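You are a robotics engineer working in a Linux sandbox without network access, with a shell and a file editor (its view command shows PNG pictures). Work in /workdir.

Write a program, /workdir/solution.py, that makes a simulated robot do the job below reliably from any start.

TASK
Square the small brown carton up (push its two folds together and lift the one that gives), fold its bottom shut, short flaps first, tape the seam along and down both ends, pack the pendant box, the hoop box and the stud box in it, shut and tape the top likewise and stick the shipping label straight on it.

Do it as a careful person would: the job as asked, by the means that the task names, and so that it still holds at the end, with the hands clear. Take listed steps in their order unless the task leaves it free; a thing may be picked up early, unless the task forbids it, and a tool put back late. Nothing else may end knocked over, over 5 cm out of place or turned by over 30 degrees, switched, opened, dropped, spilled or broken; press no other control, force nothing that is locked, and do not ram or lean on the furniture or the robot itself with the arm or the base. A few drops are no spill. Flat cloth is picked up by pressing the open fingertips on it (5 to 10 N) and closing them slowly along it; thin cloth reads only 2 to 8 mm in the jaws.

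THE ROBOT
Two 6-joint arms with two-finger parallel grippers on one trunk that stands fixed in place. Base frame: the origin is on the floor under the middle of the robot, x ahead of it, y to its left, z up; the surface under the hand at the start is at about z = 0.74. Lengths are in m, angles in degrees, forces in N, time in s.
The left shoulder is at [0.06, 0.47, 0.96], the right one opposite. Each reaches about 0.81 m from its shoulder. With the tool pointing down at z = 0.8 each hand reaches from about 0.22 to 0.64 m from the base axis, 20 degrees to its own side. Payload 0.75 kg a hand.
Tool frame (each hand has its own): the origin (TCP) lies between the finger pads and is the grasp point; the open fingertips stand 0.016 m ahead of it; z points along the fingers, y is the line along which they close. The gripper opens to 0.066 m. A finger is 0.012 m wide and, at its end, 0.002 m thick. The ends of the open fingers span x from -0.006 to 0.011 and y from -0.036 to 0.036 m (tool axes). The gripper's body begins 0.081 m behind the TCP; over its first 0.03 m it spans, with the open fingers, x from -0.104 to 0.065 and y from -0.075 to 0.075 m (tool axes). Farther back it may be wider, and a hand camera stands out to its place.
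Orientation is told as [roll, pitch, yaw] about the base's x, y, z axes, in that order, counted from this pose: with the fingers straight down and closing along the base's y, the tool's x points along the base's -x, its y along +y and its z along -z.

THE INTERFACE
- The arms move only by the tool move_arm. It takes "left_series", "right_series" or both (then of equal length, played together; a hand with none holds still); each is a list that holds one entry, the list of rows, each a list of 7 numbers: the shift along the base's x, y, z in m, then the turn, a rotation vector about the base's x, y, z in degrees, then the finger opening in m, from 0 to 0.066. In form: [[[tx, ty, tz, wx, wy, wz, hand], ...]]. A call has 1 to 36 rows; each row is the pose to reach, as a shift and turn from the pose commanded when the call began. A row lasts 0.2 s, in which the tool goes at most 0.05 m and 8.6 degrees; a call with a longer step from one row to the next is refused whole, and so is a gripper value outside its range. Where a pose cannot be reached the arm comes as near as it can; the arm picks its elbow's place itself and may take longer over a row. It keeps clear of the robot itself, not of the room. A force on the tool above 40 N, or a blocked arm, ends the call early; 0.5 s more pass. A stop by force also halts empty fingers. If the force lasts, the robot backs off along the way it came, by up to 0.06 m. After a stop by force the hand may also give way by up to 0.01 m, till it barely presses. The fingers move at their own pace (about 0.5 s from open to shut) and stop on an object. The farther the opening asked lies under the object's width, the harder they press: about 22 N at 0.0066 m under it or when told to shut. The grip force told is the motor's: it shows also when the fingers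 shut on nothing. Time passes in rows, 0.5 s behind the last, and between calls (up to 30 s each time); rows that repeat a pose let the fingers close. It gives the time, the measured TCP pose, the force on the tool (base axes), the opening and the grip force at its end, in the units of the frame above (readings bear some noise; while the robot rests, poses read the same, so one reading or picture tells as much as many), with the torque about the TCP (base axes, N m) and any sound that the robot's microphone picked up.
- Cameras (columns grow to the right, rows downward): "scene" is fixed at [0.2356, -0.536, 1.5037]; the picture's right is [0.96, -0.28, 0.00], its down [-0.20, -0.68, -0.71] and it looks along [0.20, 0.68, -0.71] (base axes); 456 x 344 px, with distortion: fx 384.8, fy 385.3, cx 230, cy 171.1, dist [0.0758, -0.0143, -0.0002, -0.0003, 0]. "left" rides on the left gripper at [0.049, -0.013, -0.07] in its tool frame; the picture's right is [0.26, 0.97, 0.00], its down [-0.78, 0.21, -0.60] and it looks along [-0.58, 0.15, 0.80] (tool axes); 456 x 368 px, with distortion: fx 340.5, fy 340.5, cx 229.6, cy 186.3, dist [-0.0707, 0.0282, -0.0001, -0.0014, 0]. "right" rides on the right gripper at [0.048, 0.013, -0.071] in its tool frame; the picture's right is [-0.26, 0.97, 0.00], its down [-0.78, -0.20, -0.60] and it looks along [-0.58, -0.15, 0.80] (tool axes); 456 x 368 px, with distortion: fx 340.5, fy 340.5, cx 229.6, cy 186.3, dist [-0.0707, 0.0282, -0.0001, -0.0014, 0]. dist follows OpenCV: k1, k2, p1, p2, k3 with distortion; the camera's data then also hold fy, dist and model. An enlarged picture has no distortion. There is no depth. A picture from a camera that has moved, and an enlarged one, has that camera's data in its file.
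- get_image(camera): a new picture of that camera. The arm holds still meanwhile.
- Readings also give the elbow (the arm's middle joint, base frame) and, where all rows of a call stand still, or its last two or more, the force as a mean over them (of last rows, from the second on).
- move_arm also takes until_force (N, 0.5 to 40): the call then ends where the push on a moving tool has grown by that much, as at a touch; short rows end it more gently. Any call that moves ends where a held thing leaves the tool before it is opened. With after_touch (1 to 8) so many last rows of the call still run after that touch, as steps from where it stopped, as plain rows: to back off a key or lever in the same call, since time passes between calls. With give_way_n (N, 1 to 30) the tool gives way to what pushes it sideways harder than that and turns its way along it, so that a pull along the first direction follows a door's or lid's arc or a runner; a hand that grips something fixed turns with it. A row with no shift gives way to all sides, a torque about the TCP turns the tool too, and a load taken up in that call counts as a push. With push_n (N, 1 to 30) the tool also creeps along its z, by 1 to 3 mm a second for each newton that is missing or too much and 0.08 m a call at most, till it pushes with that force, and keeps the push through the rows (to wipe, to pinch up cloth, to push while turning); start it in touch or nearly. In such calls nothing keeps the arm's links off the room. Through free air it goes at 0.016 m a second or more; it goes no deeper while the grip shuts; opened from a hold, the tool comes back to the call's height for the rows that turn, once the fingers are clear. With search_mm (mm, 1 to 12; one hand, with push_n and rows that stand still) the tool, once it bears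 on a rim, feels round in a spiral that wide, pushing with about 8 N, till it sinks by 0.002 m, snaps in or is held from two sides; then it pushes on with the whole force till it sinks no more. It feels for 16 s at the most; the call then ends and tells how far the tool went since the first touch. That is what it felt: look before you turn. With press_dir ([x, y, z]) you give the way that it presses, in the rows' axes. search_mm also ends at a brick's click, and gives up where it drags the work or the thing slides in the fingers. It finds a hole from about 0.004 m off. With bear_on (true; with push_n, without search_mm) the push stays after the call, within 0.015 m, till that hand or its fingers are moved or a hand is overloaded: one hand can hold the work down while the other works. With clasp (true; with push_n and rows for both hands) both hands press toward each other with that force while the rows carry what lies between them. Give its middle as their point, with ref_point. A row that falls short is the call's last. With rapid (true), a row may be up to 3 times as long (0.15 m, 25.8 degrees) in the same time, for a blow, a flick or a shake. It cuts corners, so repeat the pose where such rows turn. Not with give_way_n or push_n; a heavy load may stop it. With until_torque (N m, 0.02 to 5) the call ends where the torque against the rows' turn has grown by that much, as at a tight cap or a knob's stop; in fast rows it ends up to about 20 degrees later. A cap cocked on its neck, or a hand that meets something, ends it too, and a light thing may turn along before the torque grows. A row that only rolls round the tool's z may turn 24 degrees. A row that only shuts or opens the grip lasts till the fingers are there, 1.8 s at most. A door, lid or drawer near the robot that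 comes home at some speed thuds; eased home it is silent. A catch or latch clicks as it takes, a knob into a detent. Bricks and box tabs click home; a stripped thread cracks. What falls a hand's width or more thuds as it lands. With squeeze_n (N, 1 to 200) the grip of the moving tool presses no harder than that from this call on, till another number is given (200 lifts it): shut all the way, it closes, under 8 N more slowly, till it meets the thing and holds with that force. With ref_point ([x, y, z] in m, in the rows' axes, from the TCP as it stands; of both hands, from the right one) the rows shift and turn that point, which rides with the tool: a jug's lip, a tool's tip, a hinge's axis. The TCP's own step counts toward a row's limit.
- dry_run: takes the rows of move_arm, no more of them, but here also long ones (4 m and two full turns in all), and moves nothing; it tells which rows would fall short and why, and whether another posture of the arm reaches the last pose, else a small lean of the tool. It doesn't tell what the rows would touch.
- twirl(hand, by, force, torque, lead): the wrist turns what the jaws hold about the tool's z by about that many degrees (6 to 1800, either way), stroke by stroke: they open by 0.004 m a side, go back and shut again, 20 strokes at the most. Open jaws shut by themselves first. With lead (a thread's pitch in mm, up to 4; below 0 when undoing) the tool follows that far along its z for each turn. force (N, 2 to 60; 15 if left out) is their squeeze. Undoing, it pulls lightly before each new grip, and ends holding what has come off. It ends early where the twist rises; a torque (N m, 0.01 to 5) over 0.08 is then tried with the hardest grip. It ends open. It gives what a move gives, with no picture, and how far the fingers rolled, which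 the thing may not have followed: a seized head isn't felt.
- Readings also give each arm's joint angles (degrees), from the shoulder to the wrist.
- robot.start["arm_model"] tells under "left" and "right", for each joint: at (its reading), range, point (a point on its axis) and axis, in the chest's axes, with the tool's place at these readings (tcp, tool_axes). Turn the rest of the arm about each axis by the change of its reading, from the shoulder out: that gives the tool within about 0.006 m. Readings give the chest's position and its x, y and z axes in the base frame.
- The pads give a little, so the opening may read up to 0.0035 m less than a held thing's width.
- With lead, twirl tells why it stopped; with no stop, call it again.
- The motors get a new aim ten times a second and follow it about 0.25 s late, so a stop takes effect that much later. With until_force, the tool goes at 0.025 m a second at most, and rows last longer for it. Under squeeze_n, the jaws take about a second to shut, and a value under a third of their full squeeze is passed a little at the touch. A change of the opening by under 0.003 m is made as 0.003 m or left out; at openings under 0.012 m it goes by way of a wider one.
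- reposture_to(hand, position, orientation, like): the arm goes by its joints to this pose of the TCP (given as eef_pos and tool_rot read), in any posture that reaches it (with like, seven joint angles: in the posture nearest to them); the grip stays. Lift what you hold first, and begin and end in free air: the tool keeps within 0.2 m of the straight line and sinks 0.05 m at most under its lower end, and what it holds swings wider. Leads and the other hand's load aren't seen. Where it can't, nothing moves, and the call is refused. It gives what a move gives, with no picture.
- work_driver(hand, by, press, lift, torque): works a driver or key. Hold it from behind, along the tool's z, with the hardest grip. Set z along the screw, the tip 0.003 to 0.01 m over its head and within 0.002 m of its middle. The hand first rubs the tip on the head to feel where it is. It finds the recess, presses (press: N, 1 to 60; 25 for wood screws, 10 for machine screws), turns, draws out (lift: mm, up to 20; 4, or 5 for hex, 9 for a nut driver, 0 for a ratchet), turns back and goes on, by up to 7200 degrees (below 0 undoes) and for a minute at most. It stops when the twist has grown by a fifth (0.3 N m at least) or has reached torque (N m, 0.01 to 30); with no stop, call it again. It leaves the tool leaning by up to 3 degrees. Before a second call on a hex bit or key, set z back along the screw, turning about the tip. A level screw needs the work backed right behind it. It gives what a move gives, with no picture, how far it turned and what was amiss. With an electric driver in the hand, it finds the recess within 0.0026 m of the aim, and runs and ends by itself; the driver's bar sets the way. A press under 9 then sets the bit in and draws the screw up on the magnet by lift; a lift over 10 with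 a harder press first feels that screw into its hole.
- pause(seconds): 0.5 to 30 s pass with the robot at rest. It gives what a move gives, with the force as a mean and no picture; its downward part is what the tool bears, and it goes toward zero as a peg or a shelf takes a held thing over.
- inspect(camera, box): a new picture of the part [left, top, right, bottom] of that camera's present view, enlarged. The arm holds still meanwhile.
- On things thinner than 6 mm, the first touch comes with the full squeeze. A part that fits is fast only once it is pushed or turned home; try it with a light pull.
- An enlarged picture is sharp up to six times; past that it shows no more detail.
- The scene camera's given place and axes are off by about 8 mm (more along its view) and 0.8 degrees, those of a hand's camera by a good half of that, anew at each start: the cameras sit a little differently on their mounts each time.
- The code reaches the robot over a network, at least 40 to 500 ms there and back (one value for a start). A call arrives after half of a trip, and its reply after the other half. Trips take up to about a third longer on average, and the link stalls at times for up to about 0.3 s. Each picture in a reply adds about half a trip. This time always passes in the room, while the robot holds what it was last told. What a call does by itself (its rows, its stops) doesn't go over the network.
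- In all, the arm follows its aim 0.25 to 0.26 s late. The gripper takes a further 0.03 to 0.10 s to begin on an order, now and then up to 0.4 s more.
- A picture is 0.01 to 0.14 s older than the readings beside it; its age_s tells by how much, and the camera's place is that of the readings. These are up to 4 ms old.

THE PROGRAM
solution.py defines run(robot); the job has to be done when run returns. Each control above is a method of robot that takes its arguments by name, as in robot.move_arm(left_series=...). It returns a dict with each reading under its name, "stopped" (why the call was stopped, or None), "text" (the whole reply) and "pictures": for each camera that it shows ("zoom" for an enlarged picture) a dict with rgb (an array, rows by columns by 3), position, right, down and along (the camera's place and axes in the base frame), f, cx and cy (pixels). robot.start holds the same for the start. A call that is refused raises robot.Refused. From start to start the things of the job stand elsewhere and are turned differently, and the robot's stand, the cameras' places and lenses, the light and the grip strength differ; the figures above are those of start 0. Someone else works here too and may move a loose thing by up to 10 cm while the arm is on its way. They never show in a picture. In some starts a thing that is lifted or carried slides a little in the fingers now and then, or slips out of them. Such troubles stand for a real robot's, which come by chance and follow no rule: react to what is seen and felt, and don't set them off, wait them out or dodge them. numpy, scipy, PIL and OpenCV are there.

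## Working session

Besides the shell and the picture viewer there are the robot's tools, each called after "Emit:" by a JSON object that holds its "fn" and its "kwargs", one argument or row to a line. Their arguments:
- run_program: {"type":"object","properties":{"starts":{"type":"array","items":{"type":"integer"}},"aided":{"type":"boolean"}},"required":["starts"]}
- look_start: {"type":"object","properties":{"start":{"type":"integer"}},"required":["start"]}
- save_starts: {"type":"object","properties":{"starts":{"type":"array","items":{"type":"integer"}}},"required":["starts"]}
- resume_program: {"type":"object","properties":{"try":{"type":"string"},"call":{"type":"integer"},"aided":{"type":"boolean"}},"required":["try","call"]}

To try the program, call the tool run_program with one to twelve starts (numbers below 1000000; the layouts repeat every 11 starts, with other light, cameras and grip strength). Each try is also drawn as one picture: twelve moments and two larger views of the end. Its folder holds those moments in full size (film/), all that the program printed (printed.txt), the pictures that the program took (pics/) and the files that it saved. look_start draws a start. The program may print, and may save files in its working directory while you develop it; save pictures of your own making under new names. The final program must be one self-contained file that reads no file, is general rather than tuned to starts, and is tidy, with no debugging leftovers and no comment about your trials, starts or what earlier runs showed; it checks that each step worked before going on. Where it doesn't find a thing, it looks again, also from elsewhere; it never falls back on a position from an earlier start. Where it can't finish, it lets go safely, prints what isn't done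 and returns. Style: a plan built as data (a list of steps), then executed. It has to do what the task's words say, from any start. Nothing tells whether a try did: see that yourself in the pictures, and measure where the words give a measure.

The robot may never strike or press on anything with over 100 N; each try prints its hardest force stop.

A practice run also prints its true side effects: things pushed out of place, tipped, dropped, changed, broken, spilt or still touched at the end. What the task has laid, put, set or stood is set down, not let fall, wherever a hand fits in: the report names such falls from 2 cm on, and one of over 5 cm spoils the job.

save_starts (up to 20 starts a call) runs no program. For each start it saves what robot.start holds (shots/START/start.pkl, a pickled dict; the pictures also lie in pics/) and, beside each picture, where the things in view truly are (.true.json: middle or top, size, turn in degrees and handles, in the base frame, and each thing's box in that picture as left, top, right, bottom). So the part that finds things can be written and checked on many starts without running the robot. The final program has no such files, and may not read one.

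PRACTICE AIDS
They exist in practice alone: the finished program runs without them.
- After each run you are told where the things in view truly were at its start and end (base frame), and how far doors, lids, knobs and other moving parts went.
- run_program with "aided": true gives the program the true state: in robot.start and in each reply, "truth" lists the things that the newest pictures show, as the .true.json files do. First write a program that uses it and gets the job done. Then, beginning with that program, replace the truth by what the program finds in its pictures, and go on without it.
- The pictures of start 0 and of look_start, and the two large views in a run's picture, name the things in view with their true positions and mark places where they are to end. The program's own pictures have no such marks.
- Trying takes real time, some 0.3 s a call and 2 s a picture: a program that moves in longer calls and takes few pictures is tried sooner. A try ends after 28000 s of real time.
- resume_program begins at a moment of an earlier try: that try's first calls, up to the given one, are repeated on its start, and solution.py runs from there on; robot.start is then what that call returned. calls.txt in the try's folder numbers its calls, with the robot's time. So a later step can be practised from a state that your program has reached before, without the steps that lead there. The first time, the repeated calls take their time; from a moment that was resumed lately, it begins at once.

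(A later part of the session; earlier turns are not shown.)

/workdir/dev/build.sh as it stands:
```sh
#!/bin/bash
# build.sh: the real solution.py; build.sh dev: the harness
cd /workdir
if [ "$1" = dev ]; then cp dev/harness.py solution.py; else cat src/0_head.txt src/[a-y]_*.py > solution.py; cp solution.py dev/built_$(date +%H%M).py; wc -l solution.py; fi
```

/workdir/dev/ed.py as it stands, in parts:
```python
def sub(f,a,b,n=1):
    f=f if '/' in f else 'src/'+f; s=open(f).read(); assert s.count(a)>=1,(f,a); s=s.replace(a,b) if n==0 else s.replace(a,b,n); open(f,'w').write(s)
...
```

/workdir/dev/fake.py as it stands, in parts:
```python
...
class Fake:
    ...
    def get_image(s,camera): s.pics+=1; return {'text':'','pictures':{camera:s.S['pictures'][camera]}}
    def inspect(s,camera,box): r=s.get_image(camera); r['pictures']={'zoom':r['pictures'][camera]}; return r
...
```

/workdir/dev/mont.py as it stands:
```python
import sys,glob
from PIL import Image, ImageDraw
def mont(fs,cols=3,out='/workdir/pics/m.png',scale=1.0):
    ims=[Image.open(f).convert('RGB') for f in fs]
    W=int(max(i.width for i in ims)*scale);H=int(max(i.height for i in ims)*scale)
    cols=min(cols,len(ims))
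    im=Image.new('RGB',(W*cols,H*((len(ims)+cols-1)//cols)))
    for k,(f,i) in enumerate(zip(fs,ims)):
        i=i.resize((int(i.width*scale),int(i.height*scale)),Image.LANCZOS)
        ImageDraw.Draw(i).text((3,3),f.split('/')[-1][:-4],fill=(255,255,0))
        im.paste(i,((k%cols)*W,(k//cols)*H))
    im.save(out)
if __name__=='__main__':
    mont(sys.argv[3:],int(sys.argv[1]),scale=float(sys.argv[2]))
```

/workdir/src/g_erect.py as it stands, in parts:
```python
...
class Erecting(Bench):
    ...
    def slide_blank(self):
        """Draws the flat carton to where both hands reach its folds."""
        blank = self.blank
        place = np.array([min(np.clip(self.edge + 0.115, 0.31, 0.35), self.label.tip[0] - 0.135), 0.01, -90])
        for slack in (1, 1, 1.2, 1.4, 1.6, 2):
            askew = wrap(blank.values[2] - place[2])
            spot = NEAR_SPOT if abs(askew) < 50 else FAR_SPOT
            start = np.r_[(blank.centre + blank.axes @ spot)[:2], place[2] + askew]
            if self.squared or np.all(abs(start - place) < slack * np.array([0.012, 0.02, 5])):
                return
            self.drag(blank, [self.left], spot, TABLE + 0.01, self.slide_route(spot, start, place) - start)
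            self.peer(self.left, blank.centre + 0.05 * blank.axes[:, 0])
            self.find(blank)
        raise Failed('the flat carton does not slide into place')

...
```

```bash
cd /workdir && python3 - <<'E'
exec(open('dev/ed.py').read())
sub('src/g_erect.py',"np.array([0.012, 0.02, 5])","np.array([0.012, 0.014, 5])")
E
dev/build.sh && diff solution.py dev/solution_165.py; awk '{ if (length($0)>131) print FILENAME": "FNR }' solution.py; cp solution.py dev/solution_170.py && rm -rf dev/src_170 && cp -r src dev/src_170 && python3 dev/fake.py 2 2>&1 | tail -2; cmp solution.py dev/solution_170.py && echo real
```

```text
2429 solution.py
1451a1452
> FOLD_LEVELS = 0.007, 0.0085, 0.0055         # heights at which the fingertips try to meet the right fold between its two layers
1455c1456
<     fold_level = 0.0055     # at which the fingertips meet the right fold between its two layers
---
>     lifts = 0       # how often the fold has been tried
1495c1496
<             if self.squared or np.all(abs(start - place) < slack * np.array([0.012, 0.014, 5])):
---
>             if self.squared or np.all(abs(start - place) < slack * np.array([0.012, 0.02, 5])):
1523,1524c1524
<         """Pushes the folds together and lifts the right one, which gives; the two folds then come nearer to each other.
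<         Too high, the fingertips slip over the fold; too low, they lift the carton flat. Another attempt makes up for either."""
---
>         """Pushes the folds together and lifts the right one, which gives; the two folds then come nearer to each other."""
1533,1534c1533,1534
<         height = right.pos[2] + self.fold_level
<         self.fold_level = max(self.fold_level - 0.0015, 0.002)
---
>         height = right.pos[2] + FOLD_LEVELS[self.lifts % len(FOLD_LEVELS)]
>         self.lifts += 1
1545d1544
<             self.fold_level += 0.003
2400c2399
< ATTEMPTS = 6
---
> ATTEMPTS = 4
END t 0
   calls 651 rows 1818 pics 117 60s
real
```

Emit:
{"fn": "run_program", "kwargs": {
  "starts": [1086,1087,1088,1089,1090,1091]
}}

```text
start 1086: the program ran to its end; ended at 1404 s after 932 calls; force stops 0; side effects: none; picture: runs/170_start1086/film.png
truly, at the start (base frame, m): pendant box middle [0.268, 0.061, 0.757], turned 78.0 degrees; small brown carton inside top [0.355, 0.357, 0.818], turned -97.0 degrees; hoop box middle [0.376, -0.038, 0.757], turned 11.0 degrees; stud box middle [0.581, 0.184, 0.757], turned -147.0 degrees; shipping label middle [0.581, 0.043, 0.815], turned -86.0 degrees; small brown carton left wall middle [0.397, 0.377, 0.748], turned to 2.0 degrees (shut 90.0, open 0.0); small brown carton left bottom flap middle [0.318, 0.386, 0.748], turned to 0.0 degrees (shut 90.0, open 0.0); small brown carton left top flap middle [0.477, 0.368, 0.748], turned to 0.0 degrees (shut 90.0, open 0.0); small brown carton front bottom flap middle [0.311, 0.362, 0.742], turned to 0.0 degrees (shut 90.0, open 0.0); small brown carton front top flap middle [0.478, 0.342, 0.742], turned to 0.0 degrees (shut 90.0, open 0.0); red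 tape gun middle [0.404, 0.654, 0.769], turned 10.0 degrees; small brown carton back wall middle [0.377, 0.203, 0.751], turned to 178.0 degrees (shut 90.0, open 0.0); small brown carton back bottom flap middle [0.294, 0.213, 0.751], turned to 0.0 degrees (shut 90.0, open 0.0); small brown carton back top flap middle [0.46, 0.193, 0.751], turned to 0.0 degrees (shut 90.0, open 0.0); small brown carton right wall middle [0.374, 0.178, 0.744], turned to 2.0 degrees (shut 90.0, open 0.0); black fan pendant middle [0.505, -0.165, 0.77], turned -90.0 degrees
truly, at the end (base frame, m): small brown carton middle [0.418, 0.21, 0.787], turned -90.0 degrees; shipping label middle [0.3, 0.209, 0.835], turned 3.0 degrees; small brown carton left top flap middle [0.341, 0.273, 0.829], turned to 89.8 degrees (shut 90.0, open 0.0); small brown carton left wall middle [0.341, 0.311, 0.787], turned to 89.5 degrees (shut 90.0, open 0.0); small brown carton back top flap middle [0.303, 0.209, 0.833], turned to 90.1 degrees (shut 90.0, open 0.0); small brown carton back wall middle [0.265, 0.208, 0.787], turned to 90.5 degrees (shut 90.0, open 0.0); small brown carton front top flap middle [0.38, 0.21, 0.833], turned to 90.1 degrees (shut 90.0, open 0.0); red tape gun middle [0.412, 0.652, 0.769], turned 10.0 degrees; small brown carton right top flap middle [0.342, 0.146, 0.829], turned to 89.8 degrees (shut 90.0, open 0.0); small brown carton right bottom flap middle [0.342, 0.146, 0.745], turned to 89.7 degrees (shut 90.0, open 0.0); small brown carton right wall middle [0.342, 0.107, 0.787], turned to 89.5 degrees (shut 90.0, open 0.0)
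truly, parts that move: small brown carton left wall turns from 90 (shut) to 0 (open) degrees: 2 at the start, 2 to 135 on the way, 89.5 at the end; small brown carton left bottom flap turns from 90 (shut) to 0 (open) degrees: 0 at the start, 0 to 96 on the way, 89.7 at the end; small brown carton left top flap turns from 90 (shut) to 0 (open) degrees: 0 at the start, 0 to 94.3 on the way, 89.8 at the end; small brown carton front bottom flap turns from 90 (shut) to 0 (open) degrees: 0 at the start, -1.5 to 90.3 on the way, 90 at the end; small brown carton front top flap turns from 90 (shut) to 0 (open) degrees: 0 at the start, -1.5 to 90.3 on the way, 90.1 at the end; small brown carton back wall turns from 90 (shut) to 0 (open) degrees: 178 at the start, 45 to 178 on the way, 90.5 at the end; small brown carton back bottom flap turns from 90 (shut) to 0 (open) degrees: 0 at the start, -0.7 to 90.3 on the way, 90 at the end; small brown carton back top flap turns from 90 (shut) to 0 (open) degrees: 0 at the start, -1.6 to 90.3 on the way, 90.1 at the end

start 1087: the program ran to its end; ended at 1370 s after 923 calls; force stops 0; side effects: none; picture: runs/170_start1087/film.png
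truly, at the start (base frame, m): pendant box middle [0.392, 0.043, 0.757], turned -158.0 degrees; small brown carton inside top [0.349, 0.346, 0.819], turned -92.0 degrees; hoop box middle [0.362, -0.093, 0.757], turned 152.0 degrees; stud box middle [0.539, -0.011, 0.757], turned 48.0 degrees; shipping label middle [0.658, 0.084, 0.815], turned -90.0 degrees; small brown carton left wall middle [0.389, 0.37, 0.748], turned to 2.0 degrees (shut 90.0, open 0.0); small brown carton left top flap middle [0.469, 0.368, 0.748], turned to 0.0 degrees (shut 90.0, open 0.0); small brown carton front top flap middle [0.473, 0.342, 0.742], turned to -0.0 degrees (shut 90.0, open 0.0); small brown carton left bottom flap middle [0.31, 0.372, 0.748], turned to 0.0 degrees (shut 90.0, open 0.0); small brown carton front bottom flap middle [0.305, 0.347, 0.742], turned to -0.0 degrees (shut 90.0, open 0.0); small brown carton right wall middle [0.384, 0.169, 0.744], turned to 2.0 degrees (shut 90.0, open 0.0); red tape gun middle [0.454, 0.604, 0.769], turned 10.0 degrees; small brown carton back wall middle [0.385, 0.195, 0.751], turned to 178.0 degrees (shut 90.0, open 0.0); small brown carton back bottom flap middle [0.301, 0.197, 0.751], turned to 0.0 degrees (shut 90.0, open 0.0); small brown carton back top flap middle [0.469, 0.193, 0.751], turned to 0.0 degrees (shut 90.0, open 0.0); black fan pendant middle [0.555, -0.215, 0.77], turned -90.0 degrees
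truly, at the end (base frame, m): small brown carton middle [0.408, -0.061, 0.787], turned -91.0 degrees; shipping label middle [0.293, -0.061, 0.835], turned 179.0 degrees; red tape gun middle [0.464, 0.593, 0.769], turned 3.0 degrees
truly, parts that move: small brown carton left wall turns from 90 (shut) to 0 (open) degrees: 2 at the start, 2 to 135 on the way, 89.7 at the end; small brown carton left top flap turns from 90 (shut) to 0 (open) degrees: 0 at the start, 0 to 95 on the way, 90 at the end; small brown carton front top flap turns from 90 (shut) to 0 (open) degrees: -0 at the start, -1.1 to 90.3 on the way, 90.1 at the end; small brown carton left bottom flap turns from 90 (shut) to 0 (open) degrees: 0 at the start, 0 to 96.9 on the way, 89.7 at the end; small brown carton front bottom flap turns from 90 (shut) to 0 (open) degrees: -0 at the start, -0.9 to 90.3 on the way, 90 at the end; small brown carton right wall turns from 90 (shut) to 0 (open) degrees: 2 at the start, 2 to 135 on the way, 89.7 at the end; small brown carton back wall turns from 90 (shut) to 0 (open) degrees: 178 at the start, 45 to 178 on the way, 90.3 at the end; small brown carton back bottom flap turns from 90 (shut) to 0 (open) degrees: 0 at the start, -0.2 to 90.3 on the way, 90 at the end
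overbend: the right hand cannot reach [0.36 0.1  0.87]
hold_short_flaps: a short flap has got away from the fingers

start 1088: the program ran to its end; ended at 1357 s after 900 calls; force stops 4, the hardest at 50 N; side effects: tape gun is still touched; picture: runs/170_start1088/film.png
truly, at the start (base frame, m): pendant box middle [0.347, 0.066, 0.757], turned 19.0 degrees; small brown carton inside top [0.286, 0.181, 0.819], turned 8.0 degrees; hoop box middle [0.242, -0.111, 0.757], turned -96.0 degrees; stud box middle [0.395, -0.042, 0.757], turned -25.0 degrees; shipping label middle [0.57, -0.018, 0.815], turned -106.0 degrees; small brown carton back top flap middle [0.416, 0.324, 0.751], turned to 0.0 degrees (shut 90.0, open 0.0); small brown carton back wall middle [0.428, 0.241, 0.751], turned to 178.0 degrees (shut 90.0, open 0.0); leaflet middle [0.687, 0.31, 0.873], turned -95.0 degrees; red tape gun middle [0.354, 0.504, 0.769], turned 10.0 degrees; small brown carton back bottom flap middle [0.44, 0.158, 0.751], turned to 0.0 degrees (shut 90.0, open 0.0); small brown carton front top flap middle [0.268, 0.303, 0.742], turned to -0.0 degrees (shut 90.0, open 0.0); small brown carton left top flap middle [0.244, 0.295, 0.748], turned to 0.0 degrees (shut 90.0, open 0.0); small brown carton left wall middle [0.255, 0.216, 0.748], turned to 2.0 degrees (shut 90.0, open 0.0); small brown carton left bottom flap middle [0.266, 0.137, 0.748], turned to 0.0 degrees (shut 90.0, open 0.0); small brown carton front bottom flap middle [0.292, 0.137, 0.742], turned to -0.0 degrees (shut 90.0, open 0.0); label feeder middle [0.607, -0.029, 0.777], turned -106.0 degrees
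truly, at the end (base frame, m): small brown carton middle [0.473, 0.03, 0.787], turned -81.0 degrees; shipping label middle [0.57, -0.018, 0.815], turned -106.0 degrees; red tape gun middle [0.313, 0.332, 0.799], turned 16.0 degrees; hook bar middle [0.447, -0.52, 0.748], turned -90.0 degrees; small brown carton left wall middle [0.381, 0.119, 0.787], turned to 89.9 degrees (shut 90.0, open 0.0); small brown carton left top flap middle [0.387, 0.081, 0.831], turned to 86.9 degrees (shut 90.0, open 0.0)
truly, parts that move: small brown carton back top flap turns from 90 (shut) to 0 (open) degrees: 0 at the start, -0.4 to 90.3 on the way, 49.5 at the end; small brown carton back wall turns from 90 (shut) to 0 (open) degrees: 178 at the start, 45 to 178 on the way, 90.1 at the end; small brown carton back bottom flap turns from 90 (shut) to 0 (open) degrees: 0 at the start, 0 to 90.3 on the way, 90 at the end; small brown carton front top flap turns from 90 (shut) to 0 (open) degrees: -0 at the start, -1.4 to 66 on the way, 32.5 at the end; small brown carton left top flap turns from 90 (shut) to 0 (open) degrees: 0 at the start, 0 to 93.5 on the way, 86.9 at the end; small brown carton left wall turns from 90 (shut) to 0 (open) degrees: 2 at the start, 2 to 135 on the way, 89.9 at the end; small brown carton left bottom flap turns from 90 (shut) to 0 (open) degrees: 0 at the start, 0 to 91.9 on the way, 89.7 at the end; small brown carton front bottom flap turns from 90 (shut) to 0 (open) degrees: -0 at the start, -0 to 90.3 on the way, 90 at the end
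take_gun: stopped in row 3 (left hand): the force on the tool passed its limit at 50 N (the readings are from after the stop); the commanded pose is now the measured one
take_gun: stopped in row 4 (left hand): the force on the tool passed its limit at 48 N (the readings are from after the stop); the commanded pose is now the measured one
take_gun: stopped in row 4 (left hand): the force on the tool passed its limit at 46 N (the readings are from after the stop); the commanded pose is now the measured one
take_gun: stopped in row 4 (left hand): the force on the tool passed its limit at 41 N (the readings are from after the stop); the commanded pose is now the measured one
raise_gun: stopped (left hand): the held thing left the tool; the commanded pose is now the measured one
take_gun: the tape gun is not to be seen
take_gun: the tape gun is not to be seen
take_gun: the tape gun is not to be seen
Not done: tape the top; put the tape gun back; take the label; stick the label on

start 1089: the program ran to its end; ended at 1488 s after 838 calls; force stops 1, the hardest at 50 N; side effects: none; picture: runs/170_start1089/film.png
truly, at the start (base frame, m): pendant box middle [0.341, -0.163, 0.757], turned 95.0 degrees; small brown carton inside top [0.482, 0.287, 0.818], turned -123.0 degrees; hoop box middle [0.337, -0.034, 0.757], turned -151.0 degrees; stud box middle [0.439, -0.15, 0.757], turned 72.0 degrees; shipping label middle [0.536, -0.062, 0.815], turned -85.0 degrees; small brown carton back bottom flap middle [0.364, 0.185, 0.751], turned to 0.0 degrees (shut 90.0, open 0.0); small brown carton back wall middle [0.434, 0.14, 0.751], turned to 178.0 degrees (shut 90.0, open 0.0); small brown carton right bottom flap middle [0.354, 0.162, 0.744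], turned to -0.0 degrees (shut 90.0, open 0.0); small brown carton right wall middle [0.421, 0.119, 0.744], turned to 2.0 degrees (shut 90.0, open 0.0); small brown carton front bottom flap middle [0.445, 0.311, 0.742], turned to 0.0 degrees (shut 90.0, open 0.0); small brown carton left bottom flap middle [0.462, 0.33, 0.748], turned to 0.0 degrees (shut 90.0, open 0.0); small brown carton back top flap middle [0.505, 0.095, 0.751], turned to 0.0 degrees (shut 90.0, open 0.0); small brown carton left wall middle [0.529, 0.287, 0.748], turned to 2.0 degrees (shut 90.0, open 0.0); small brown carton right top flap middle [0.488, 0.076, 0.744], turned to -0.0 degrees (shut 90.0, open 0.0); small brown carton front top flap middle [0.586, 0.221, 0.742], turned to 0.0 degrees (shut 90.0, open 0.0); small brown carton left top flap middle [0.596, 0.244, 0.748], turned to 0.0 degrees (shut 90.0, open 0.0)
truly, at the end (base frame, m): shipping label middle [0.346, 0.132, 0.835], turned -11.0 degrees; red tape gun middle [0.453, 0.508, 0.769], turned 15.0 degrees; small brown carton left wall middle [0.399, 0.227, 0.787], turned to 89.6 degrees (shut 90.0, open 0.0); small brown carton left top flap middle [0.393, 0.189, 0.829], turned to 89.9 degrees (shut 90.0, open 0.0); small brown carton back top flap middle [0.344, 0.133, 0.833], turned to 90.2 degrees (shut 90.0, open 0.0); small brown carton back wall middle [0.306, 0.139, 0.787], turned to 90.4 degrees (shut 90.0, open 0.0); small brown carton front top flap middle [0.42, 0.12, 0.833], turned to 90.1 degrees (shut 90.0, open 0.0)
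truly, parts that move: small brown carton back bottom flap turns from 90 (shut) to 0 (open) degrees: 0 at the start, 0 to 90.3 on the way, 90 at the end; small brown carton back wall turns from 90 (shut) to 0 (open) degrees: 178 at the start, 45 to 178 on the way, 90.4 at the end; small brown carton right bottom flap turns from 90 (shut) to 0 (open) degrees: -0 at the start, -0 to 95.2 on the way, 89.7 at the end; small brown carton right wall turns from 90 (shut) to 0 (open) degrees: 2 at the start, 2 to 135 on the way, 89.6 at the end; small brown carton front bottom flap turns from 90 (shut) to 0 (open) degrees: 0 at the start, -1.1 to 90.3 on the way, 90 at the end; small brown carton left bottom flap turns from 90 (shut) to 0 (open) degrees: 0 at the start, 0 to 95.6 on the way, 89.7 at the end; small brown carton back top flap turns from 90 (shut) to 0 (open) degrees: 0 at the start, -0.9 to 90.3 on the way, 90.2 at the end; small brown carton left wall turns from 90 (shut) to 0 (open) degrees: 2 at the start, 2 to 135 on the way, 89.6 at the end
pack: stopped in row 4 (right hand): the force on the tool passed its limit at 50 N (the readings are from after the stop); the commanded pose is now the measured one

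start 1090: the program ran to its end; ended at 1253 s after 836 calls; force stops 0; side effects: none; picture: runs/170_start1090/film.png
truly, at the start (base frame, m): small brown carton middle [0.415, 0.256, 0.742], turned -82.0 degrees; pendant box middle [0.272, -0.022, 0.757], turned 99.0 degrees; small brown carton inside top [0.376, 0.25, 0.818], turned -82.0 degrees; hoop box middle [0.381, -0.129, 0.757], turned -95.0 degrees; stud box middle [0.269, -0.157, 0.757], turned 151.0 degrees; shipping label middle [0.536, -0.104, 0.815], turned -77.0 degrees; small brown carton left bottom flap middle [0.332, 0.269, 0.748], turned to 0.0 degrees (shut 90.0, open 0.0); small brown carton front bottom flap middle [0.332, 0.243, 0.742], turned to 0.0 degrees (shut 90.0, open 0.0); small brown carton left wall middle [0.412, 0.28, 0.748], turned to 2.0 degrees (shut 90.0, open 0.0); small brown carton back bottom flap middle [0.354, 0.095, 0.751], turned to 0.0 degrees (shut 90.0, open 0.0); small brown carton back wall middle [0.437, 0.107, 0.751], turned to 178.0 degrees (shut 90.0, open 0.0); small brown carton left top flap middle [0.491, 0.292, 0.748], turned to 0.0 degrees (shut 90.0, open 0.0); small brown carton right bottom flap middle [0.362, 0.071, 0.744], turned to -0.0 degrees (shut 90.0, open 0.0); small brown carton front top flap middle [0.498, 0.268, 0.742], turned to 0.0 degrees (shut 90.0, open 0.0); small brown carton back top flap middle [0.52, 0.12, 0.751], turned to 0.0 degrees (shut 90.0, open 0.0); red tape gun middle [0.404, 0.504, 0.769], turned 10.0 degrees
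truly, at the end (base frame, m): small brown carton middle [0.473, 0.1, 0.787], turned -102.0 degrees; shipping label middle [0.359, 0.119, 0.835], turned -11.0 degrees; red tape gun middle [0.417, 0.506, 0.769], turned 18.0 degrees; small brown carton left wall middle [0.419, 0.215, 0.787], turned to 89.6 degrees (shut 90.0, open 0.0); small brown carton left top flap middle [0.411, 0.178, 0.829], turned to 90.0 degrees (shut 90.0, open 0.0); small brown carton back top flap middle [0.359, 0.123, 0.833], turned to 90.3 degrees (shut 90.0, open 0.0); small brown carton back wall middle [0.322, 0.131, 0.787], turned to 90.4 degrees (shut 90.0, open 0.0); hook bar middle [0.497, -0.52, 0.748], turned -90.0 degrees; small brown carton front top flap middle [0.435, 0.108, 0.833], turned to 90.2 degrees (shut 90.0, open 0.0)
truly, parts that move: small brown carton left bottom flap turns from 90 (shut) to 0 (open) degrees: 0 at the start, 0 to 95.8 on the way, 89.7 at the end; small brown carton front bottom flap turns from 90 (shut) to 0 (open) degrees: 0 at the start, -0.4 to 90.3 on the way, 90 at the end; small brown carton left wall turns from 90 (shut) to 0 (open) degrees: 2 at the start, 2 to 135 on the way, 89.6 at the end; small brown carton back bottom flap turns from 90 (shut) to 0 (open) degrees: 0 at the start, -0.3 to 90.3 on the way, 90 at the end; small brown carton back wall turns from 90 (shut) to 0 (open) degrees: 178 at the start, 45 to 178 on the way, 90.4 at the end; small brown carton left top flap turns from 90 (shut) to 0 (open) degrees: 0 at the start, 0 to 94.5 on the way, 90 at the end; small brown carton right bottom flap turns from 90 (shut) to 0 (open) degrees: -0 at the start, -0 to 95.2 on the way, 89.7 at the end; small brown carton front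 top flap turns from 90 (shut) to 0 (open) degrees: 0 at the start, 0 to 90.3 on the way, 90.2 at the end

start 1091: the program ran to its end; ended at 1486 s after 847 calls; force stops 0; side effects: none; picture: runs/170_start1091/film.png
truly, at the start (base frame, m): pendant box middle [0.477, -0.169, 0.757], turned 6.0 degrees; small brown carton inside top [0.413, 0.228, 0.819], turned -64.0 degrees; hoop box middle [0.354, 0.016, 0.757], turned -90.0 degrees; stud box middle [0.539, -0.058, 0.757], turned -76.0 degrees; shipping label middle [0.619, -0.081, 0.815], turned -91.0 degrees; small brown carton left wall middle [0.438, 0.268, 0.748], turned to 2.0 degrees (shut 90.0, open 0.0); small brown carton left bottom flap middle [0.366, 0.233, 0.748], turned to 0.0 degrees (shut 90.0, open 0.0); small brown carton left top flap middle [0.51, 0.303, 0.748], turned to 0.0 degrees (shut 90.0, open 0.0); small brown carton front bottom flap middle [0.373, 0.209, 0.742], turned to -0.0 degrees (shut 90.0, open 0.0); small brown carton front top flap middle [0.524, 0.282, 0.742], turned to -0.0 degrees (shut 90.0, open 0.0); small brown carton back wall middle [0.514, 0.11, 0.751], turned to 178.0 degrees (shut 90.0, open 0.0); small brown carton back bottom flap middle [0.438, 0.074, 0.751], turned to 0.0 degrees (shut 90.0, open 0.0); small brown carton back top flap middle [0.589, 0.147, 0.751], turned to 0.0 degrees (shut 90.0, open 0.0); red tape gun middle [0.504, 0.504, 0.769], turned 10.0 degrees
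truly, at the end (base frame, m): shipping label middle [0.377, 0.123, 0.835], turned -11.0 degrees; red tape gun middle [0.504, 0.506, 0.769], turned 17.0 degrees; small brown carton left wall middle [0.434, 0.219, 0.787], turned to 89.6 degrees (shut 90.0, open 0.0); small brown carton left top flap middle [0.427, 0.181, 0.829], turned to 90.0 degrees (shut 90.0, open 0.0); small brown carton back top flap middle [0.377, 0.125, 0.833], turned to 90.3 degrees (shut 90.0, open 0.0); small brown carton back wall middle [0.339, 0.132, 0.787], turned to 90.4 degrees (shut 90.0, open 0.0); small brown carton front top flap middle [0.453, 0.112, 0.833], turned to 90.2 degrees (shut 90.0, open 0.0)
truly, parts that move: small brown carton left wall turns from 90 (shut) to 0 (open) degrees: 2 at the start, 2 to 135 on the way, 89.6 at the end; small brown carton left bottom flap turns from 90 (shut) to 0 (open) degrees: 0 at the start, 0 to 94.9 on the way, 89.7 at the end; small brown carton left top flap turns from 90 (shut) to 0 (open) degrees: 0 at the start, 0 to 96.3 on the way, 90 at the end; small brown carton front bottom flap turns from 90 (shut) to 0 (open) degrees: -0 at the start, -0 to 90.3 on the way, 90 at the end; small brown carton front top flap turns from 90 (shut) to 0 (open) degrees: -0 at the start, -1.5 to 90.3 on the way, 90.2 at the end; small brown carton back wall turns from 90 (shut) to 0 (open) degrees: 178 at the start, 45 to 178 on the way, 90.4 at the end; small brown carton back bottom flap turns from 90 (shut) to 0 (open) degrees: 0 at the start, -0.1 to 90.3 on the way, 90 at the end; small brown carton back top flap turns from 90 (shut) to 0 (open) degrees: 0 at the start, -0.1 to 90.3 on the way, 90.3 at the end
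```

```bash
cd /workdir; ls runs/170_start1088/pics | grep png | awk -F_ '$1>330' | sed 's/.png//' | tr '\n' ' '; echo; tail -3 runs/170_start1088/calls.txt; grep -v "move_arm$\|reposture_to$\|inspect$\|get_image$" runs/170_start1088/calls.txt | head -20
```

```text
332_zoom 333_right 339_zoom 340_right 359_zoom 367_zoom 379_zoom 385_zoom 390_zoom 405_zoom 418_zoom 431_left 432_zoom 436_right 440_zoom 453_zoom 454_right 477_zoom 478_right 500_zoom 501_zoom 502_left 510_zoom 523_zoom 524_left 525_right 529_zoom 530_left 531_right 544_zoom 545_left 546_right 550_zoom 551_right 555_right 584_zoom 591_right 621_zoom 627_right 650_zoom 658_zoom 659_left 660_right 673_zoom 674_left 675_right 686_zoom 687_left 688_right 702_zoom 703_left 704_right 716_zoom 717_right 725_zoom 726_right 732_zoom 733_right 751_zoom 760_zoom 761_left 762_right 774_zoom 775_left 776_right 784_zoom 798_zoom 812_zoom 827_zoom 831_zoom 834_left 836_zoom 838_left 840_zoom 842_left 845_left 847_left 849_left 851_left 855_right 857_right 859_right 861_right 874_zoom 878_zoom 881_left 883_zoom 885_left 887_zoom 889_left 892_left 894_left 896_left 898_left 902_right 904_right 906_right 908_right 919_zoom 923_zoom 926_left 928_zoom 930_left 932_zoom 934_left 937_left 939_left 941_left 943_left 947_right 949_right 951_right 953_right 
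898 1355.0 s move_arm
899 1356.0 s reposture_to
900 1357.1 s reposture_to
```

View /workdir/runs/170_start1088/film.png

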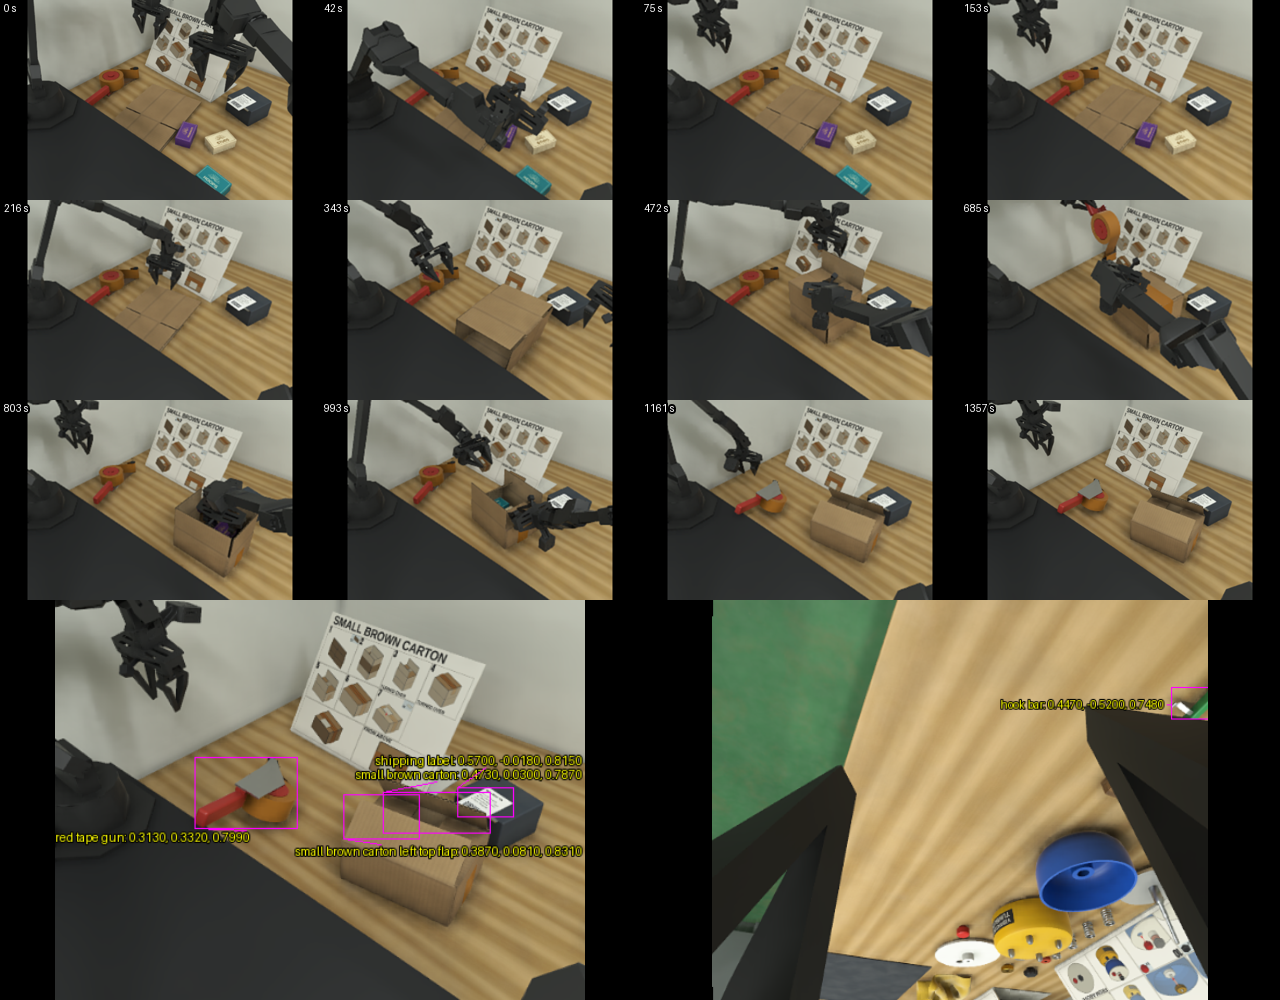

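```bash
cd /workdir && A=runs/170_start1088/pics; python3 dev/mont.py 4 0.8 $A/{379_zoom,385_zoom,390_zoom,405_zoom,418_zoom,431_left,432_zoom,501_zoom,502_left,784_zoom,798_zoom,812_zoom,827_zoom,831_zoom,834_left,838_left}.png; awk '$2>470 && $2<560' runs/170_start1088/calls.txt | awk '{printf "%s:%s:%s ",$1,$2,substr($4,1,3)}'; echo;  awk '$2>1040 && $2<1170' runs/170_start1088/calls.txt | awk '{printf "%s:%s:%s ",$1,$2,substr($4,1,3)}'
```

```text
304:470.9:mov 305:471.9:mov 306:473.5:mov 307:474.9:mov 308:476.3:mov 309:477.5:mov 310:479.9:mov 311:482.5:mov 312:483.5:mov 313:485.3:rep 314:488.1:rep 315:490.0:rep 316:491.6:rep 317:493.3:rep 318:493.4:ins 319:497.3:rep 320:498.8:rep 321:500.1:mov 322:503.0:rep 323:504.5:rep 324:506.1:rep 325:506.2:ins 326:507.5:rep 327:508.3:rep 328:509.3:mov 329:510.3:mov 330:511.5:mov 331:512.9:mov 332:514.5:mov 333:516.2:mov 334:517.6:mov 335:518.8:mov 336:520.2:mov 337:520.3:ins 338:522.3:rep 339:523.8:rep 340:525.9:rep 341:528.0:rep 342:528.0:ins 343:532.0:mov 344:533.6:rep 345:535.1:rep 346:536.5:rep 347:536.6:ins 348:537.8:rep 349:538.7:mov 350:539.5:mov 351:540.6:mov 352:544.3:mov 353:546.1:mov 354:547.6:rep 355:549.1:rep 356:550.6:rep 357:551.7:rep 358:553.1:rep 359:554.6:rep 360:556.0:rep 361:556.1:ins 362:557.3:rep 363:558.3:mov 364:559.6:mov 
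684:1040.1:mov 685:1041.5:mov 686:1042.7:mov 687:1043.9:mov 688:1046.3:mov 689:1048.9:mov 690:1049.9:mov 691:1051.7:rep 692:1054.4:rep 693:1056.0:rep 694:1057.8:rep 695:1057.9:ins 696:1061.6:rep 697:1063.1:rep 698:1064.6:rep 699:1065.4:mov 700:1067.3:rep 701:1068.8:rep 702:1070.3:rep 703:1072.3:rep 704:1072.4:ins 705:1072.5:get 706:1072.7:get 707:1074.5:rep 708:1075.4:rep 709:1076.4:mov 710:1077.4:mov 711:1078.6:mov 712:1080.0:mov 713:1081.0:mov 714:1081.8:mov 715:1083.3:mov 716:1084.5:mov 717:1086.0:mov 718:1086.1:ins 719:1086.2:get 720:1086.4:get 721:1090.3:rep 722:1092.2:rep 723:1094.4:rep 724:1095.2:mov 725:1097.3:rep 726:1099.0:rep 727:1100.5:rep 728:1100.6:ins 729:1101.8:rep 730:1102.8:mov 731:1103.6:mov 732:1104.4:mov 733:1105.6:mov 734:1109.3:mov 735:1110.8:rep 736:1112.2:rep 737:1113.8:rep 738:1115.2:rep 739:1116.7:rep 740:1118.2:rep 741:1118.3:ins 742:1119.5:rep 743:1120.5:mov 744:1121.3:mov 745:1122.1:mov 746:1122.9:mov 747:1124.2:mov 748:1127.8:mov 749:1129.3:rep 750:1130.8:rep 751:1132.2:rep 752:1133.7:rep 753:1135.2:rep 754:1136.6:rep 755:1136.7:ins 756:1137.9:rep 757:1138.9:mov 758:1140.3:mov 759:1143.2:mov 760:1146.9:mov 761:1148.2:mov 762:1152.5:rep 763:1154.1:rep 764:1155.7:rep 765:1156.5:mov 766:1158.0:rep 767:1159.4:rep 768:1160.9:rep 769:1161.1:ins 770:1164.8:rep 771:1166.3:rep 772:1167.8:rep 773:1167.9:ins 774:1169.2:mov 
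```

View /workdir/pics/m.png

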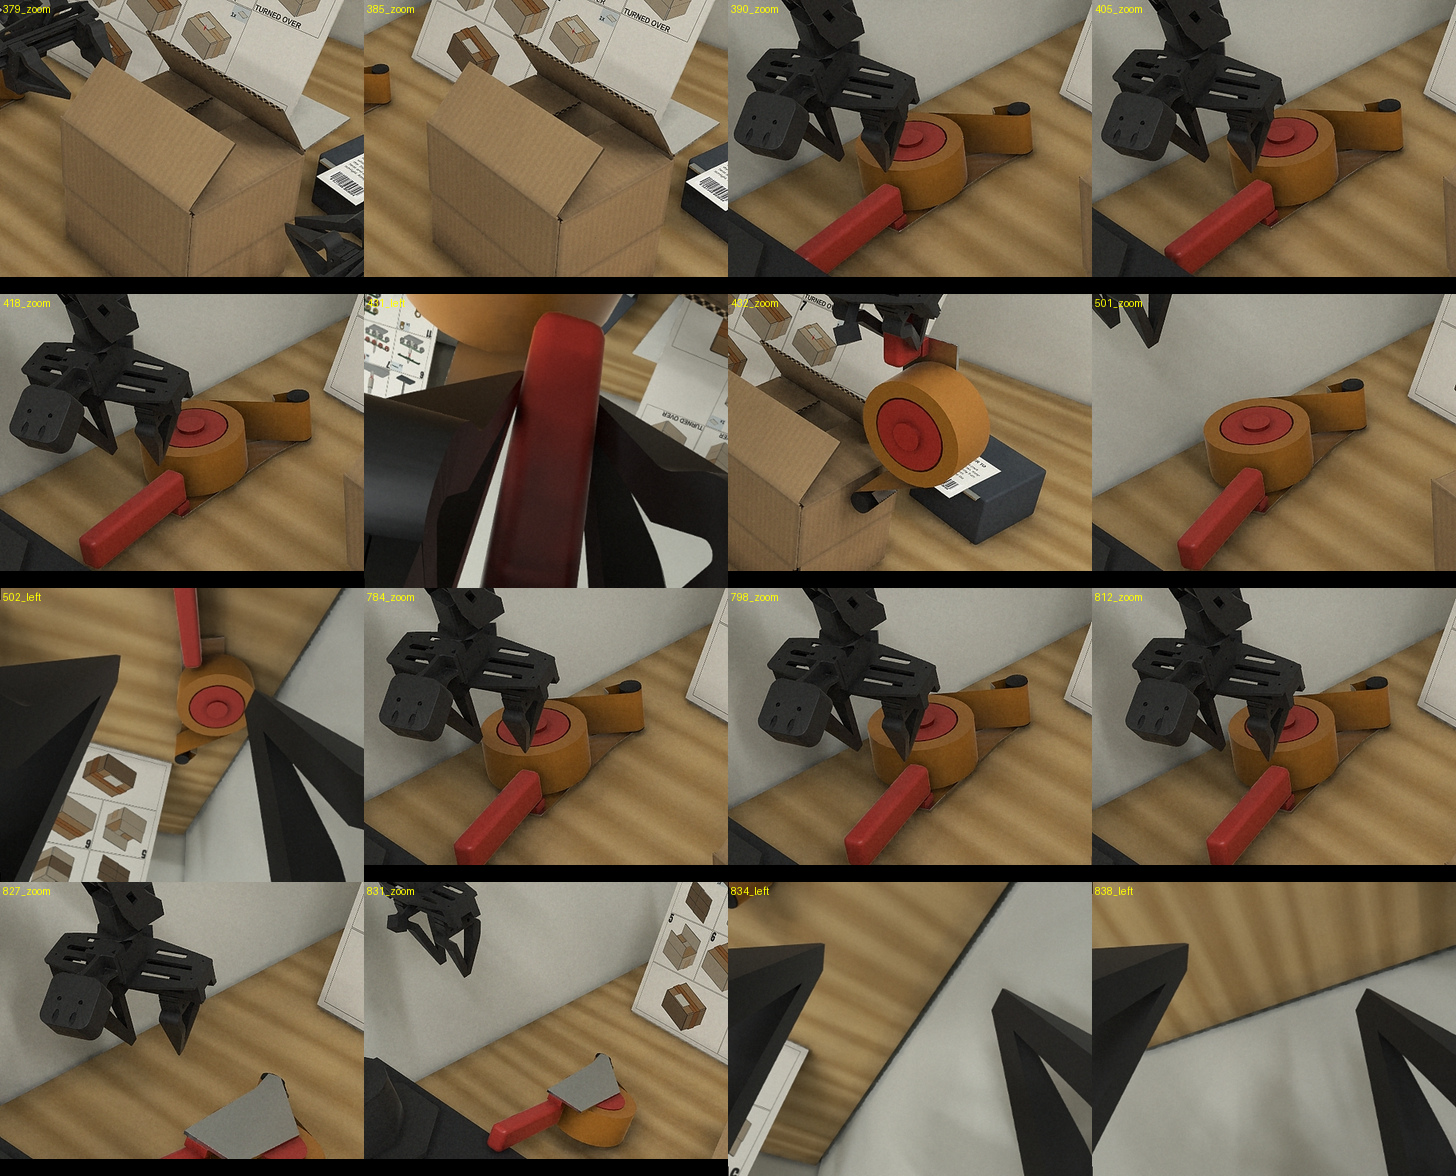

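```bash
cd /workdir && cat > solution.py <<'E'
import numpy as np
def run(robot):
    s=robot.start; print(*[l for l in s['text'].split('\n') if l.startswith(('left','stopped'))],sep='\n')
    r=robot.get_image(camera='scene'); print([t for t in r['truth'] if 'gun' in t['name']])
    robot.get_image(camera='left')
    robot.inspect(camera='scene',box=[40,90,220,226])
E
grep -n "stand" src/a_motion.py src/e_job.py src/b_sight.py; grep -n "^GRIPPER" -A6 src/a_motion.py; sed -n '/    def posture_for/,/    def move_joints/p' src/a_motion.py | head -60
```

```text
src/a_motion.py:19:TIP = 0.016                         # the fingertips stand this far ahead of the TCP
src/a_motion.py:200:        """The pose to aim at, so that the soft arm stands at a pose and pushes with a force at a point."""
src/a_motion.py:221:        """Takes the place where the arm stands for its command."""
src/a_motion.py:267:        self.blocks = {'table': Block((1, 0), (1.7, 3), TABLE), 'stand': Block((0, 0), (0.356, 1.3), 0.833)}
src/a_motion.py:437:        """Steps along a direction till something stands in the way."""
src/e_job.py:86:        """Has the arms keep clear of what stands round the bare part of the table, given a map of where wood shows."""
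108:GRIPPER = np.array([(0, 0, .008, .008), (0, 0, .008, .008), (.004, -.002, -.022, .012), (.004, .002, -.022, .012),
109-                    (.008, -.007, -.052, .015), (.008, .007, -.052, .015), (0, -.057, -.095, .02), (0, .057, -.095, .02),
110-                    (0, 0, -.1, .035), (.046, 0, -.082, .022), (-.095, 0, -.118, .026), (-.055, 0, -.135, .022),
111-                    (0, 0, -.15, .036), (0, 0, -.2, .04)])
112-NOTHING = np.zeros((0, 4))
113-
114-
    def posture_for(self, hand, poses, ignore=(), margin=0.008):
        """Joint angles at the first pose from which the arm can go through all poses, or None."""
        dense = densify([(poses[0][0], poses[0][1], 0)], [poses], 0.03, 8)[0]
        best = None, -np.inf
        for q in hand.postures(*poses[0][:2]):
            path = np.array(hand.follow(q, dense))
            if len(path) == len(dense) and self.clearance(hand, path, ignore).min() > margin:
                room = (np.minimum(path - hand.limits[:, 0], hand.limits[:, 1] - path) * [2, 2, 2, 1, 1, 1]).min()
                score = min(room, 20) + min(abs(path[:, 4]).min(), 15) - abs(q - hand.q).sum() / 40
                if room > 5 and path[:, 2].min() > 30 and score > best[1]:
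                    best = q, score
        return best[0]

    def travel(self, hand, poses, ignore=(), margin=0.008):
        """Brings the hand through free air to the first of the poses, in a posture that suits them all."""
        goal = self.posture_for(hand, poses, ignore, margin)
        if goal is None:
            raise Failed(f'the {hand.side} hand has no posture for {np.round(poses[0][0], 3)}')
        if len(poses[0]) > 2 and poses[0][2] is not None and abs(poses[0][2] - hand.w) > 0.002:
            self.grip(hand, poses[0][2])
        self.move_joints(hand, goal)

    def move_joints(self, hand, goal):
```

Emit:
{"fn": "resume_program", "kwargs": {
  "try": "170_start1088",
  "call": 351,
  "aided": true
}}

```text
start 1088: the program ran to its end; ended at 541 s after 3 calls; force stops 1, the hardest at 50 N; side effects: tape gun is still touched; picture: runs/171_start1088/film.png
truly, at the start (base frame, m): pendant box middle [0.347, 0.066, 0.757], turned 19.0 degrees; small brown carton inside top [0.286, 0.181, 0.819], turned 8.0 degrees; hoop box middle [0.242, -0.111, 0.757], turned -96.0 degrees; stud box middle [0.395, -0.042, 0.757], turned -25.0 degrees; shipping label middle [0.57, -0.018, 0.815], turned -106.0 degrees; small brown carton back top flap middle [0.416, 0.324, 0.751], turned to 0.0 degrees (shut 90.0, open 0.0); small brown carton back wall middle [0.428, 0.241, 0.751], turned to 178.0 degrees (shut 90.0, open 0.0); leaflet middle [0.687, 0.31, 0.873], turned -95.0 degrees; red tape gun middle [0.354, 0.504, 0.769], turned 10.0 degrees; small brown carton back bottom flap middle [0.44, 0.158, 0.751], turned to 0.0 degrees (shut 90.0, open 0.0); small brown carton front top flap middle [0.268, 0.303, 0.742],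 turned to -0.0 degrees (shut 90.0, open 0.0); small brown carton left top flap middle [0.244, 0.295, 0.748], turned to 0.0 degrees (shut 90.0, open 0.0); small brown carton left wall middle [0.255, 0.216, 0.748], turned to 2.0 degrees (shut 90.0, open 0.0); small brown carton left bottom flap middle [0.266, 0.137, 0.748], turned to 0.0 degrees (shut 90.0, open 0.0); small brown carton front bottom flap middle [0.292, 0.137, 0.742], turned to -0.0 degrees (shut 90.0, open 0.0); label feeder middle [0.607, -0.029, 0.777], turned -106.0 degrees
truly, at the end (base frame, m): small brown carton middle [0.32, 0.13, 0.861], turned -100.0 degrees; hoop box middle [0.31, -0.604, 0.757], turned -91.0 degrees; shipping label middle [0.57, -0.018, 0.815], turned -106.0 degrees; red tape gun middle [0.364, 0.504, 0.769], turned 10.0 degrees; small brown carton left bottom flap middle [0.407, 0.179, 0.905], turned to 86.8 degrees (shut 90.0, open 0.0); small brown carton front top flap middle [0.32, 0.13, 0.778], turned to -0.5 degrees (shut 90.0, open 0.0); small brown carton front bottom flap middle [0.347, 0.125, 0.934], turned to 46.3 degrees (shut 90.0, open 0.0); hook bar middle [0.447, -0.52, 0.748], turned -90.0 degrees; leaflet middle [0.687, 0.31, 0.873], turned -95.0 degrees; small brown carton back wall middle [0.471, 0.102, 0.861], turned to 90.4 degrees (shut 90.0, open 0.0); small brown carton back bottom flap middle [0.451, 0.105, 0.939], turned to 32.2 degrees (shut 90.0, open 0.0)
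truly, parts that move: small brown carton back top flap turns from 90 (shut) to 0 (open) degrees: 0 at the start, -0.4 to 4 on the way, 1.8 at the end; small brown carton back wall turns from 90 (shut) to 0 (open) degrees: 178 at the start, 45 to 178 on the way, 90.4 at the end; small brown carton back bottom flap turns from 90 (shut) to 0 (open) degrees: 0 at the start, 0 to 69 on the way, 32.2 at the end; small brown carton front top flap turns from 90 (shut) to 0 (open) degrees: -0 at the start, -1.4 to 3.3 on the way, -0.5 at the end; small brown carton left top flap turns from 90 (shut) to 0 (open) degrees: 0 at the start, 0 to 0 on the way, 0 at the end; small brown carton left wall turns from 90 (shut) to 0 (open) degrees: 2 at the start, 2 to 135 on the way, 89.6 at the end; small brown carton left bottom flap turns from 90 (shut) to 0 (open) degrees: 0 at the start, 0 to 91.9 on the way, 86.8 at the end; small brown carton front bottom flap turns from 90 (shut) to 0 (open) degrees: -0 at the start, -0 to 90.3 on the way, 46.3 at the end
left_eef_pos: [0.319, 0.4969, 0.8024]
left_tool_rot: [2.6, 15.3, -156.1]
left_ft_force: [1.6, -0.8, 0.7]
left_ft_torque: [-0.13, -0.17, -0.07]
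left_gripper_width: 0.0497
left_grip_force: 0.6
left_joint angles: [-3.9, 1.0, 0.0, 150.6, -11.8, 13.3, -149.2]
left_elbow: [0.125, 0.4741, 1.2591]
left joints allow a turn about the tool's z of: [20.0, -330.0]
stopped in row 3 (left hand): the force on the tool passed its limit at 50 N (the readings are from after the stop); the commanded pose is now the measured one
[{'name': 'red tape gun', 'centre': [0.364, 0.504, 0.769], 'size': [0.307, 0.125, 0.058], 'yaw': 10.0, 'tilt': 0, 'foot_top_z': [0.74, 0.798], 'handles': [[0.274, 0.471, 0.769]]}]
```

```bash
cd /workdir && dev/build.sh >/dev/null; ls runs/171_start1088/pics | tail -8; python3 dev/mont.py 3 1.1 $(ls runs/171_start1088/pics/*.png | tail -3); grep -n "^PINCH\|^GUN_GRIPS" src/i_tape.py; sed -n 114,200p src/a_motion.py
```

```text
396_scene.json
396_scene.png
397_left.json
397_left.png
398_zoom.json
398_zoom.png
5:PINCH = HANDLE + [0.01, 0, -0.013]      # where the fingertips hold the gun
8:GUN_GRIPS = list(itertools.product((12, 6, 18), (0, 6, -6, 12, -12)))     # the hand's lean and swing

class Hand:
    """One arm. p, R, w and q are what is wanted of it, pos and rot where it truly is."""

    def __init__(self, bot, side):
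        self.bot, self.side = bot, side
        self.sign = 1 if side == 'left' else -1
        model = bot.last['arm_model'][side]
        self.shoulder = np.add(model['point'][1], bot.last['chest position'])
        self.limits = np.array(model['range'])[JOINTS] + [2, -2]
        self.offset = np.zeros(6)       # true joint angles less their readings
        self.sag = np.zeros(6)          # readings less the command, at rest
        self.way = np.zeros(6)          # the sense in which each joint last turned
        self.load = NOTHING             # balls that fill what the hand holds
        self.taken = None               # the poses by which it took up a box or the gun, and its joint angles at the last
        self.w = float(np.clip(self.width, 0, OPEN))
        self.halt()

    def reading(self, name):
        return np.array(self.bot.last[f'{self.side}_{name}'])

    @property
    def width(self):
        return self.reading('gripper_width')

    @property
    def force(self):
        return self.reading('ft_force')

    @property
    def q_read(self):
        return self.reading('joint angles')[JOINTS]

    @property
    def pose_read(self):
        return self.reading('eef_pos'), Rotation.from_euler('xyz', self.reading('tool_rot'), True).as_matrix() @ DOWN

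    @property
    def pos(self):
        return self.pose_read[0] + self.fk(self.q_read + self.offset)[0] - self.fk(self.q_read)[0]

    @property
    def rot(self):
        return self.fk(self.q_read + self.offset)[1]

    @property
    def lag(self):
        return self.pos - self.p

    def chain(self, q):
        base = spin(-self.sign * q[0])
        elbow = self.shoulder + base @ pitch(q[1]) @ [UPPER_ARM[0], 0, UPPER_ARM[1]]
        fore = base @ pitch(q[1] + q[2])
        return elbow, elbow + FOREARM * fore[:, 2], fore @ spin(-self.sign * q[3]) @ pitch(q[4]) @ spin(-self.sign * q[5])

    def fk(self, q):
        _, wrist, axes = self.chain(q)
        return wrist + WRIST * axes[:, 2], axes

    def postures(self, p, axes):
        """The joint angles that reach a pose."""
        d = p - WRIST * axes[:, 2] - self.shoulder
        upper, kink = np.hypot(*UPPER_ARM), atan(*UPPER_ARM)
        c = (d @ d - upper ** 2 - FOREARM ** 2) / (2 * upper * FOREARM)
        if not -0.88 < c < 0.995:
            return []
        bend = np.degrees(np.arccos(c))
        lift = atan(np.hypot(d[0], d[1]), d[2]) - atan(FOREARM * sin(bend), upper + FOREARM * c) - kink
        m = (spin(heading(d)) @ pitch(lift + bend + kink)).T @ axes
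        a, b, g = atan(m[1, 2], m[0, 2]), atan(np.hypot(m[0, 2], m[1, 2]), m[2, 2]), atan(m[2, 1], -m[2, 0])
        both = [np.array([-self.sign * heading(d), lift, bend + kink,
                          wrap(k - self.sign * a), s * b, wrap(k - self.sign * g)]) for k, s in ((0, 1), (180, -1))]
        return [q for q in both if np.all((q > self.limits[:, 0]) & (q < self.limits[:, 1]))]

    def follow(self, q, poses):
        """The joint angles along a path, as far as the arm gets without a change of posture."""
        path = []
        for pose in poses:
            near = [s for s in self.postures(pose[0], pose[1]) if abs(s - q).max() < 50]
            if not near:
                break
            q = near[0]
            path.append(q)
        return path

    def pressing(self, pose, force, point):
        """The pose to aim at, so that the soft arm stands at a pose and pushes with a force at a point."""
```

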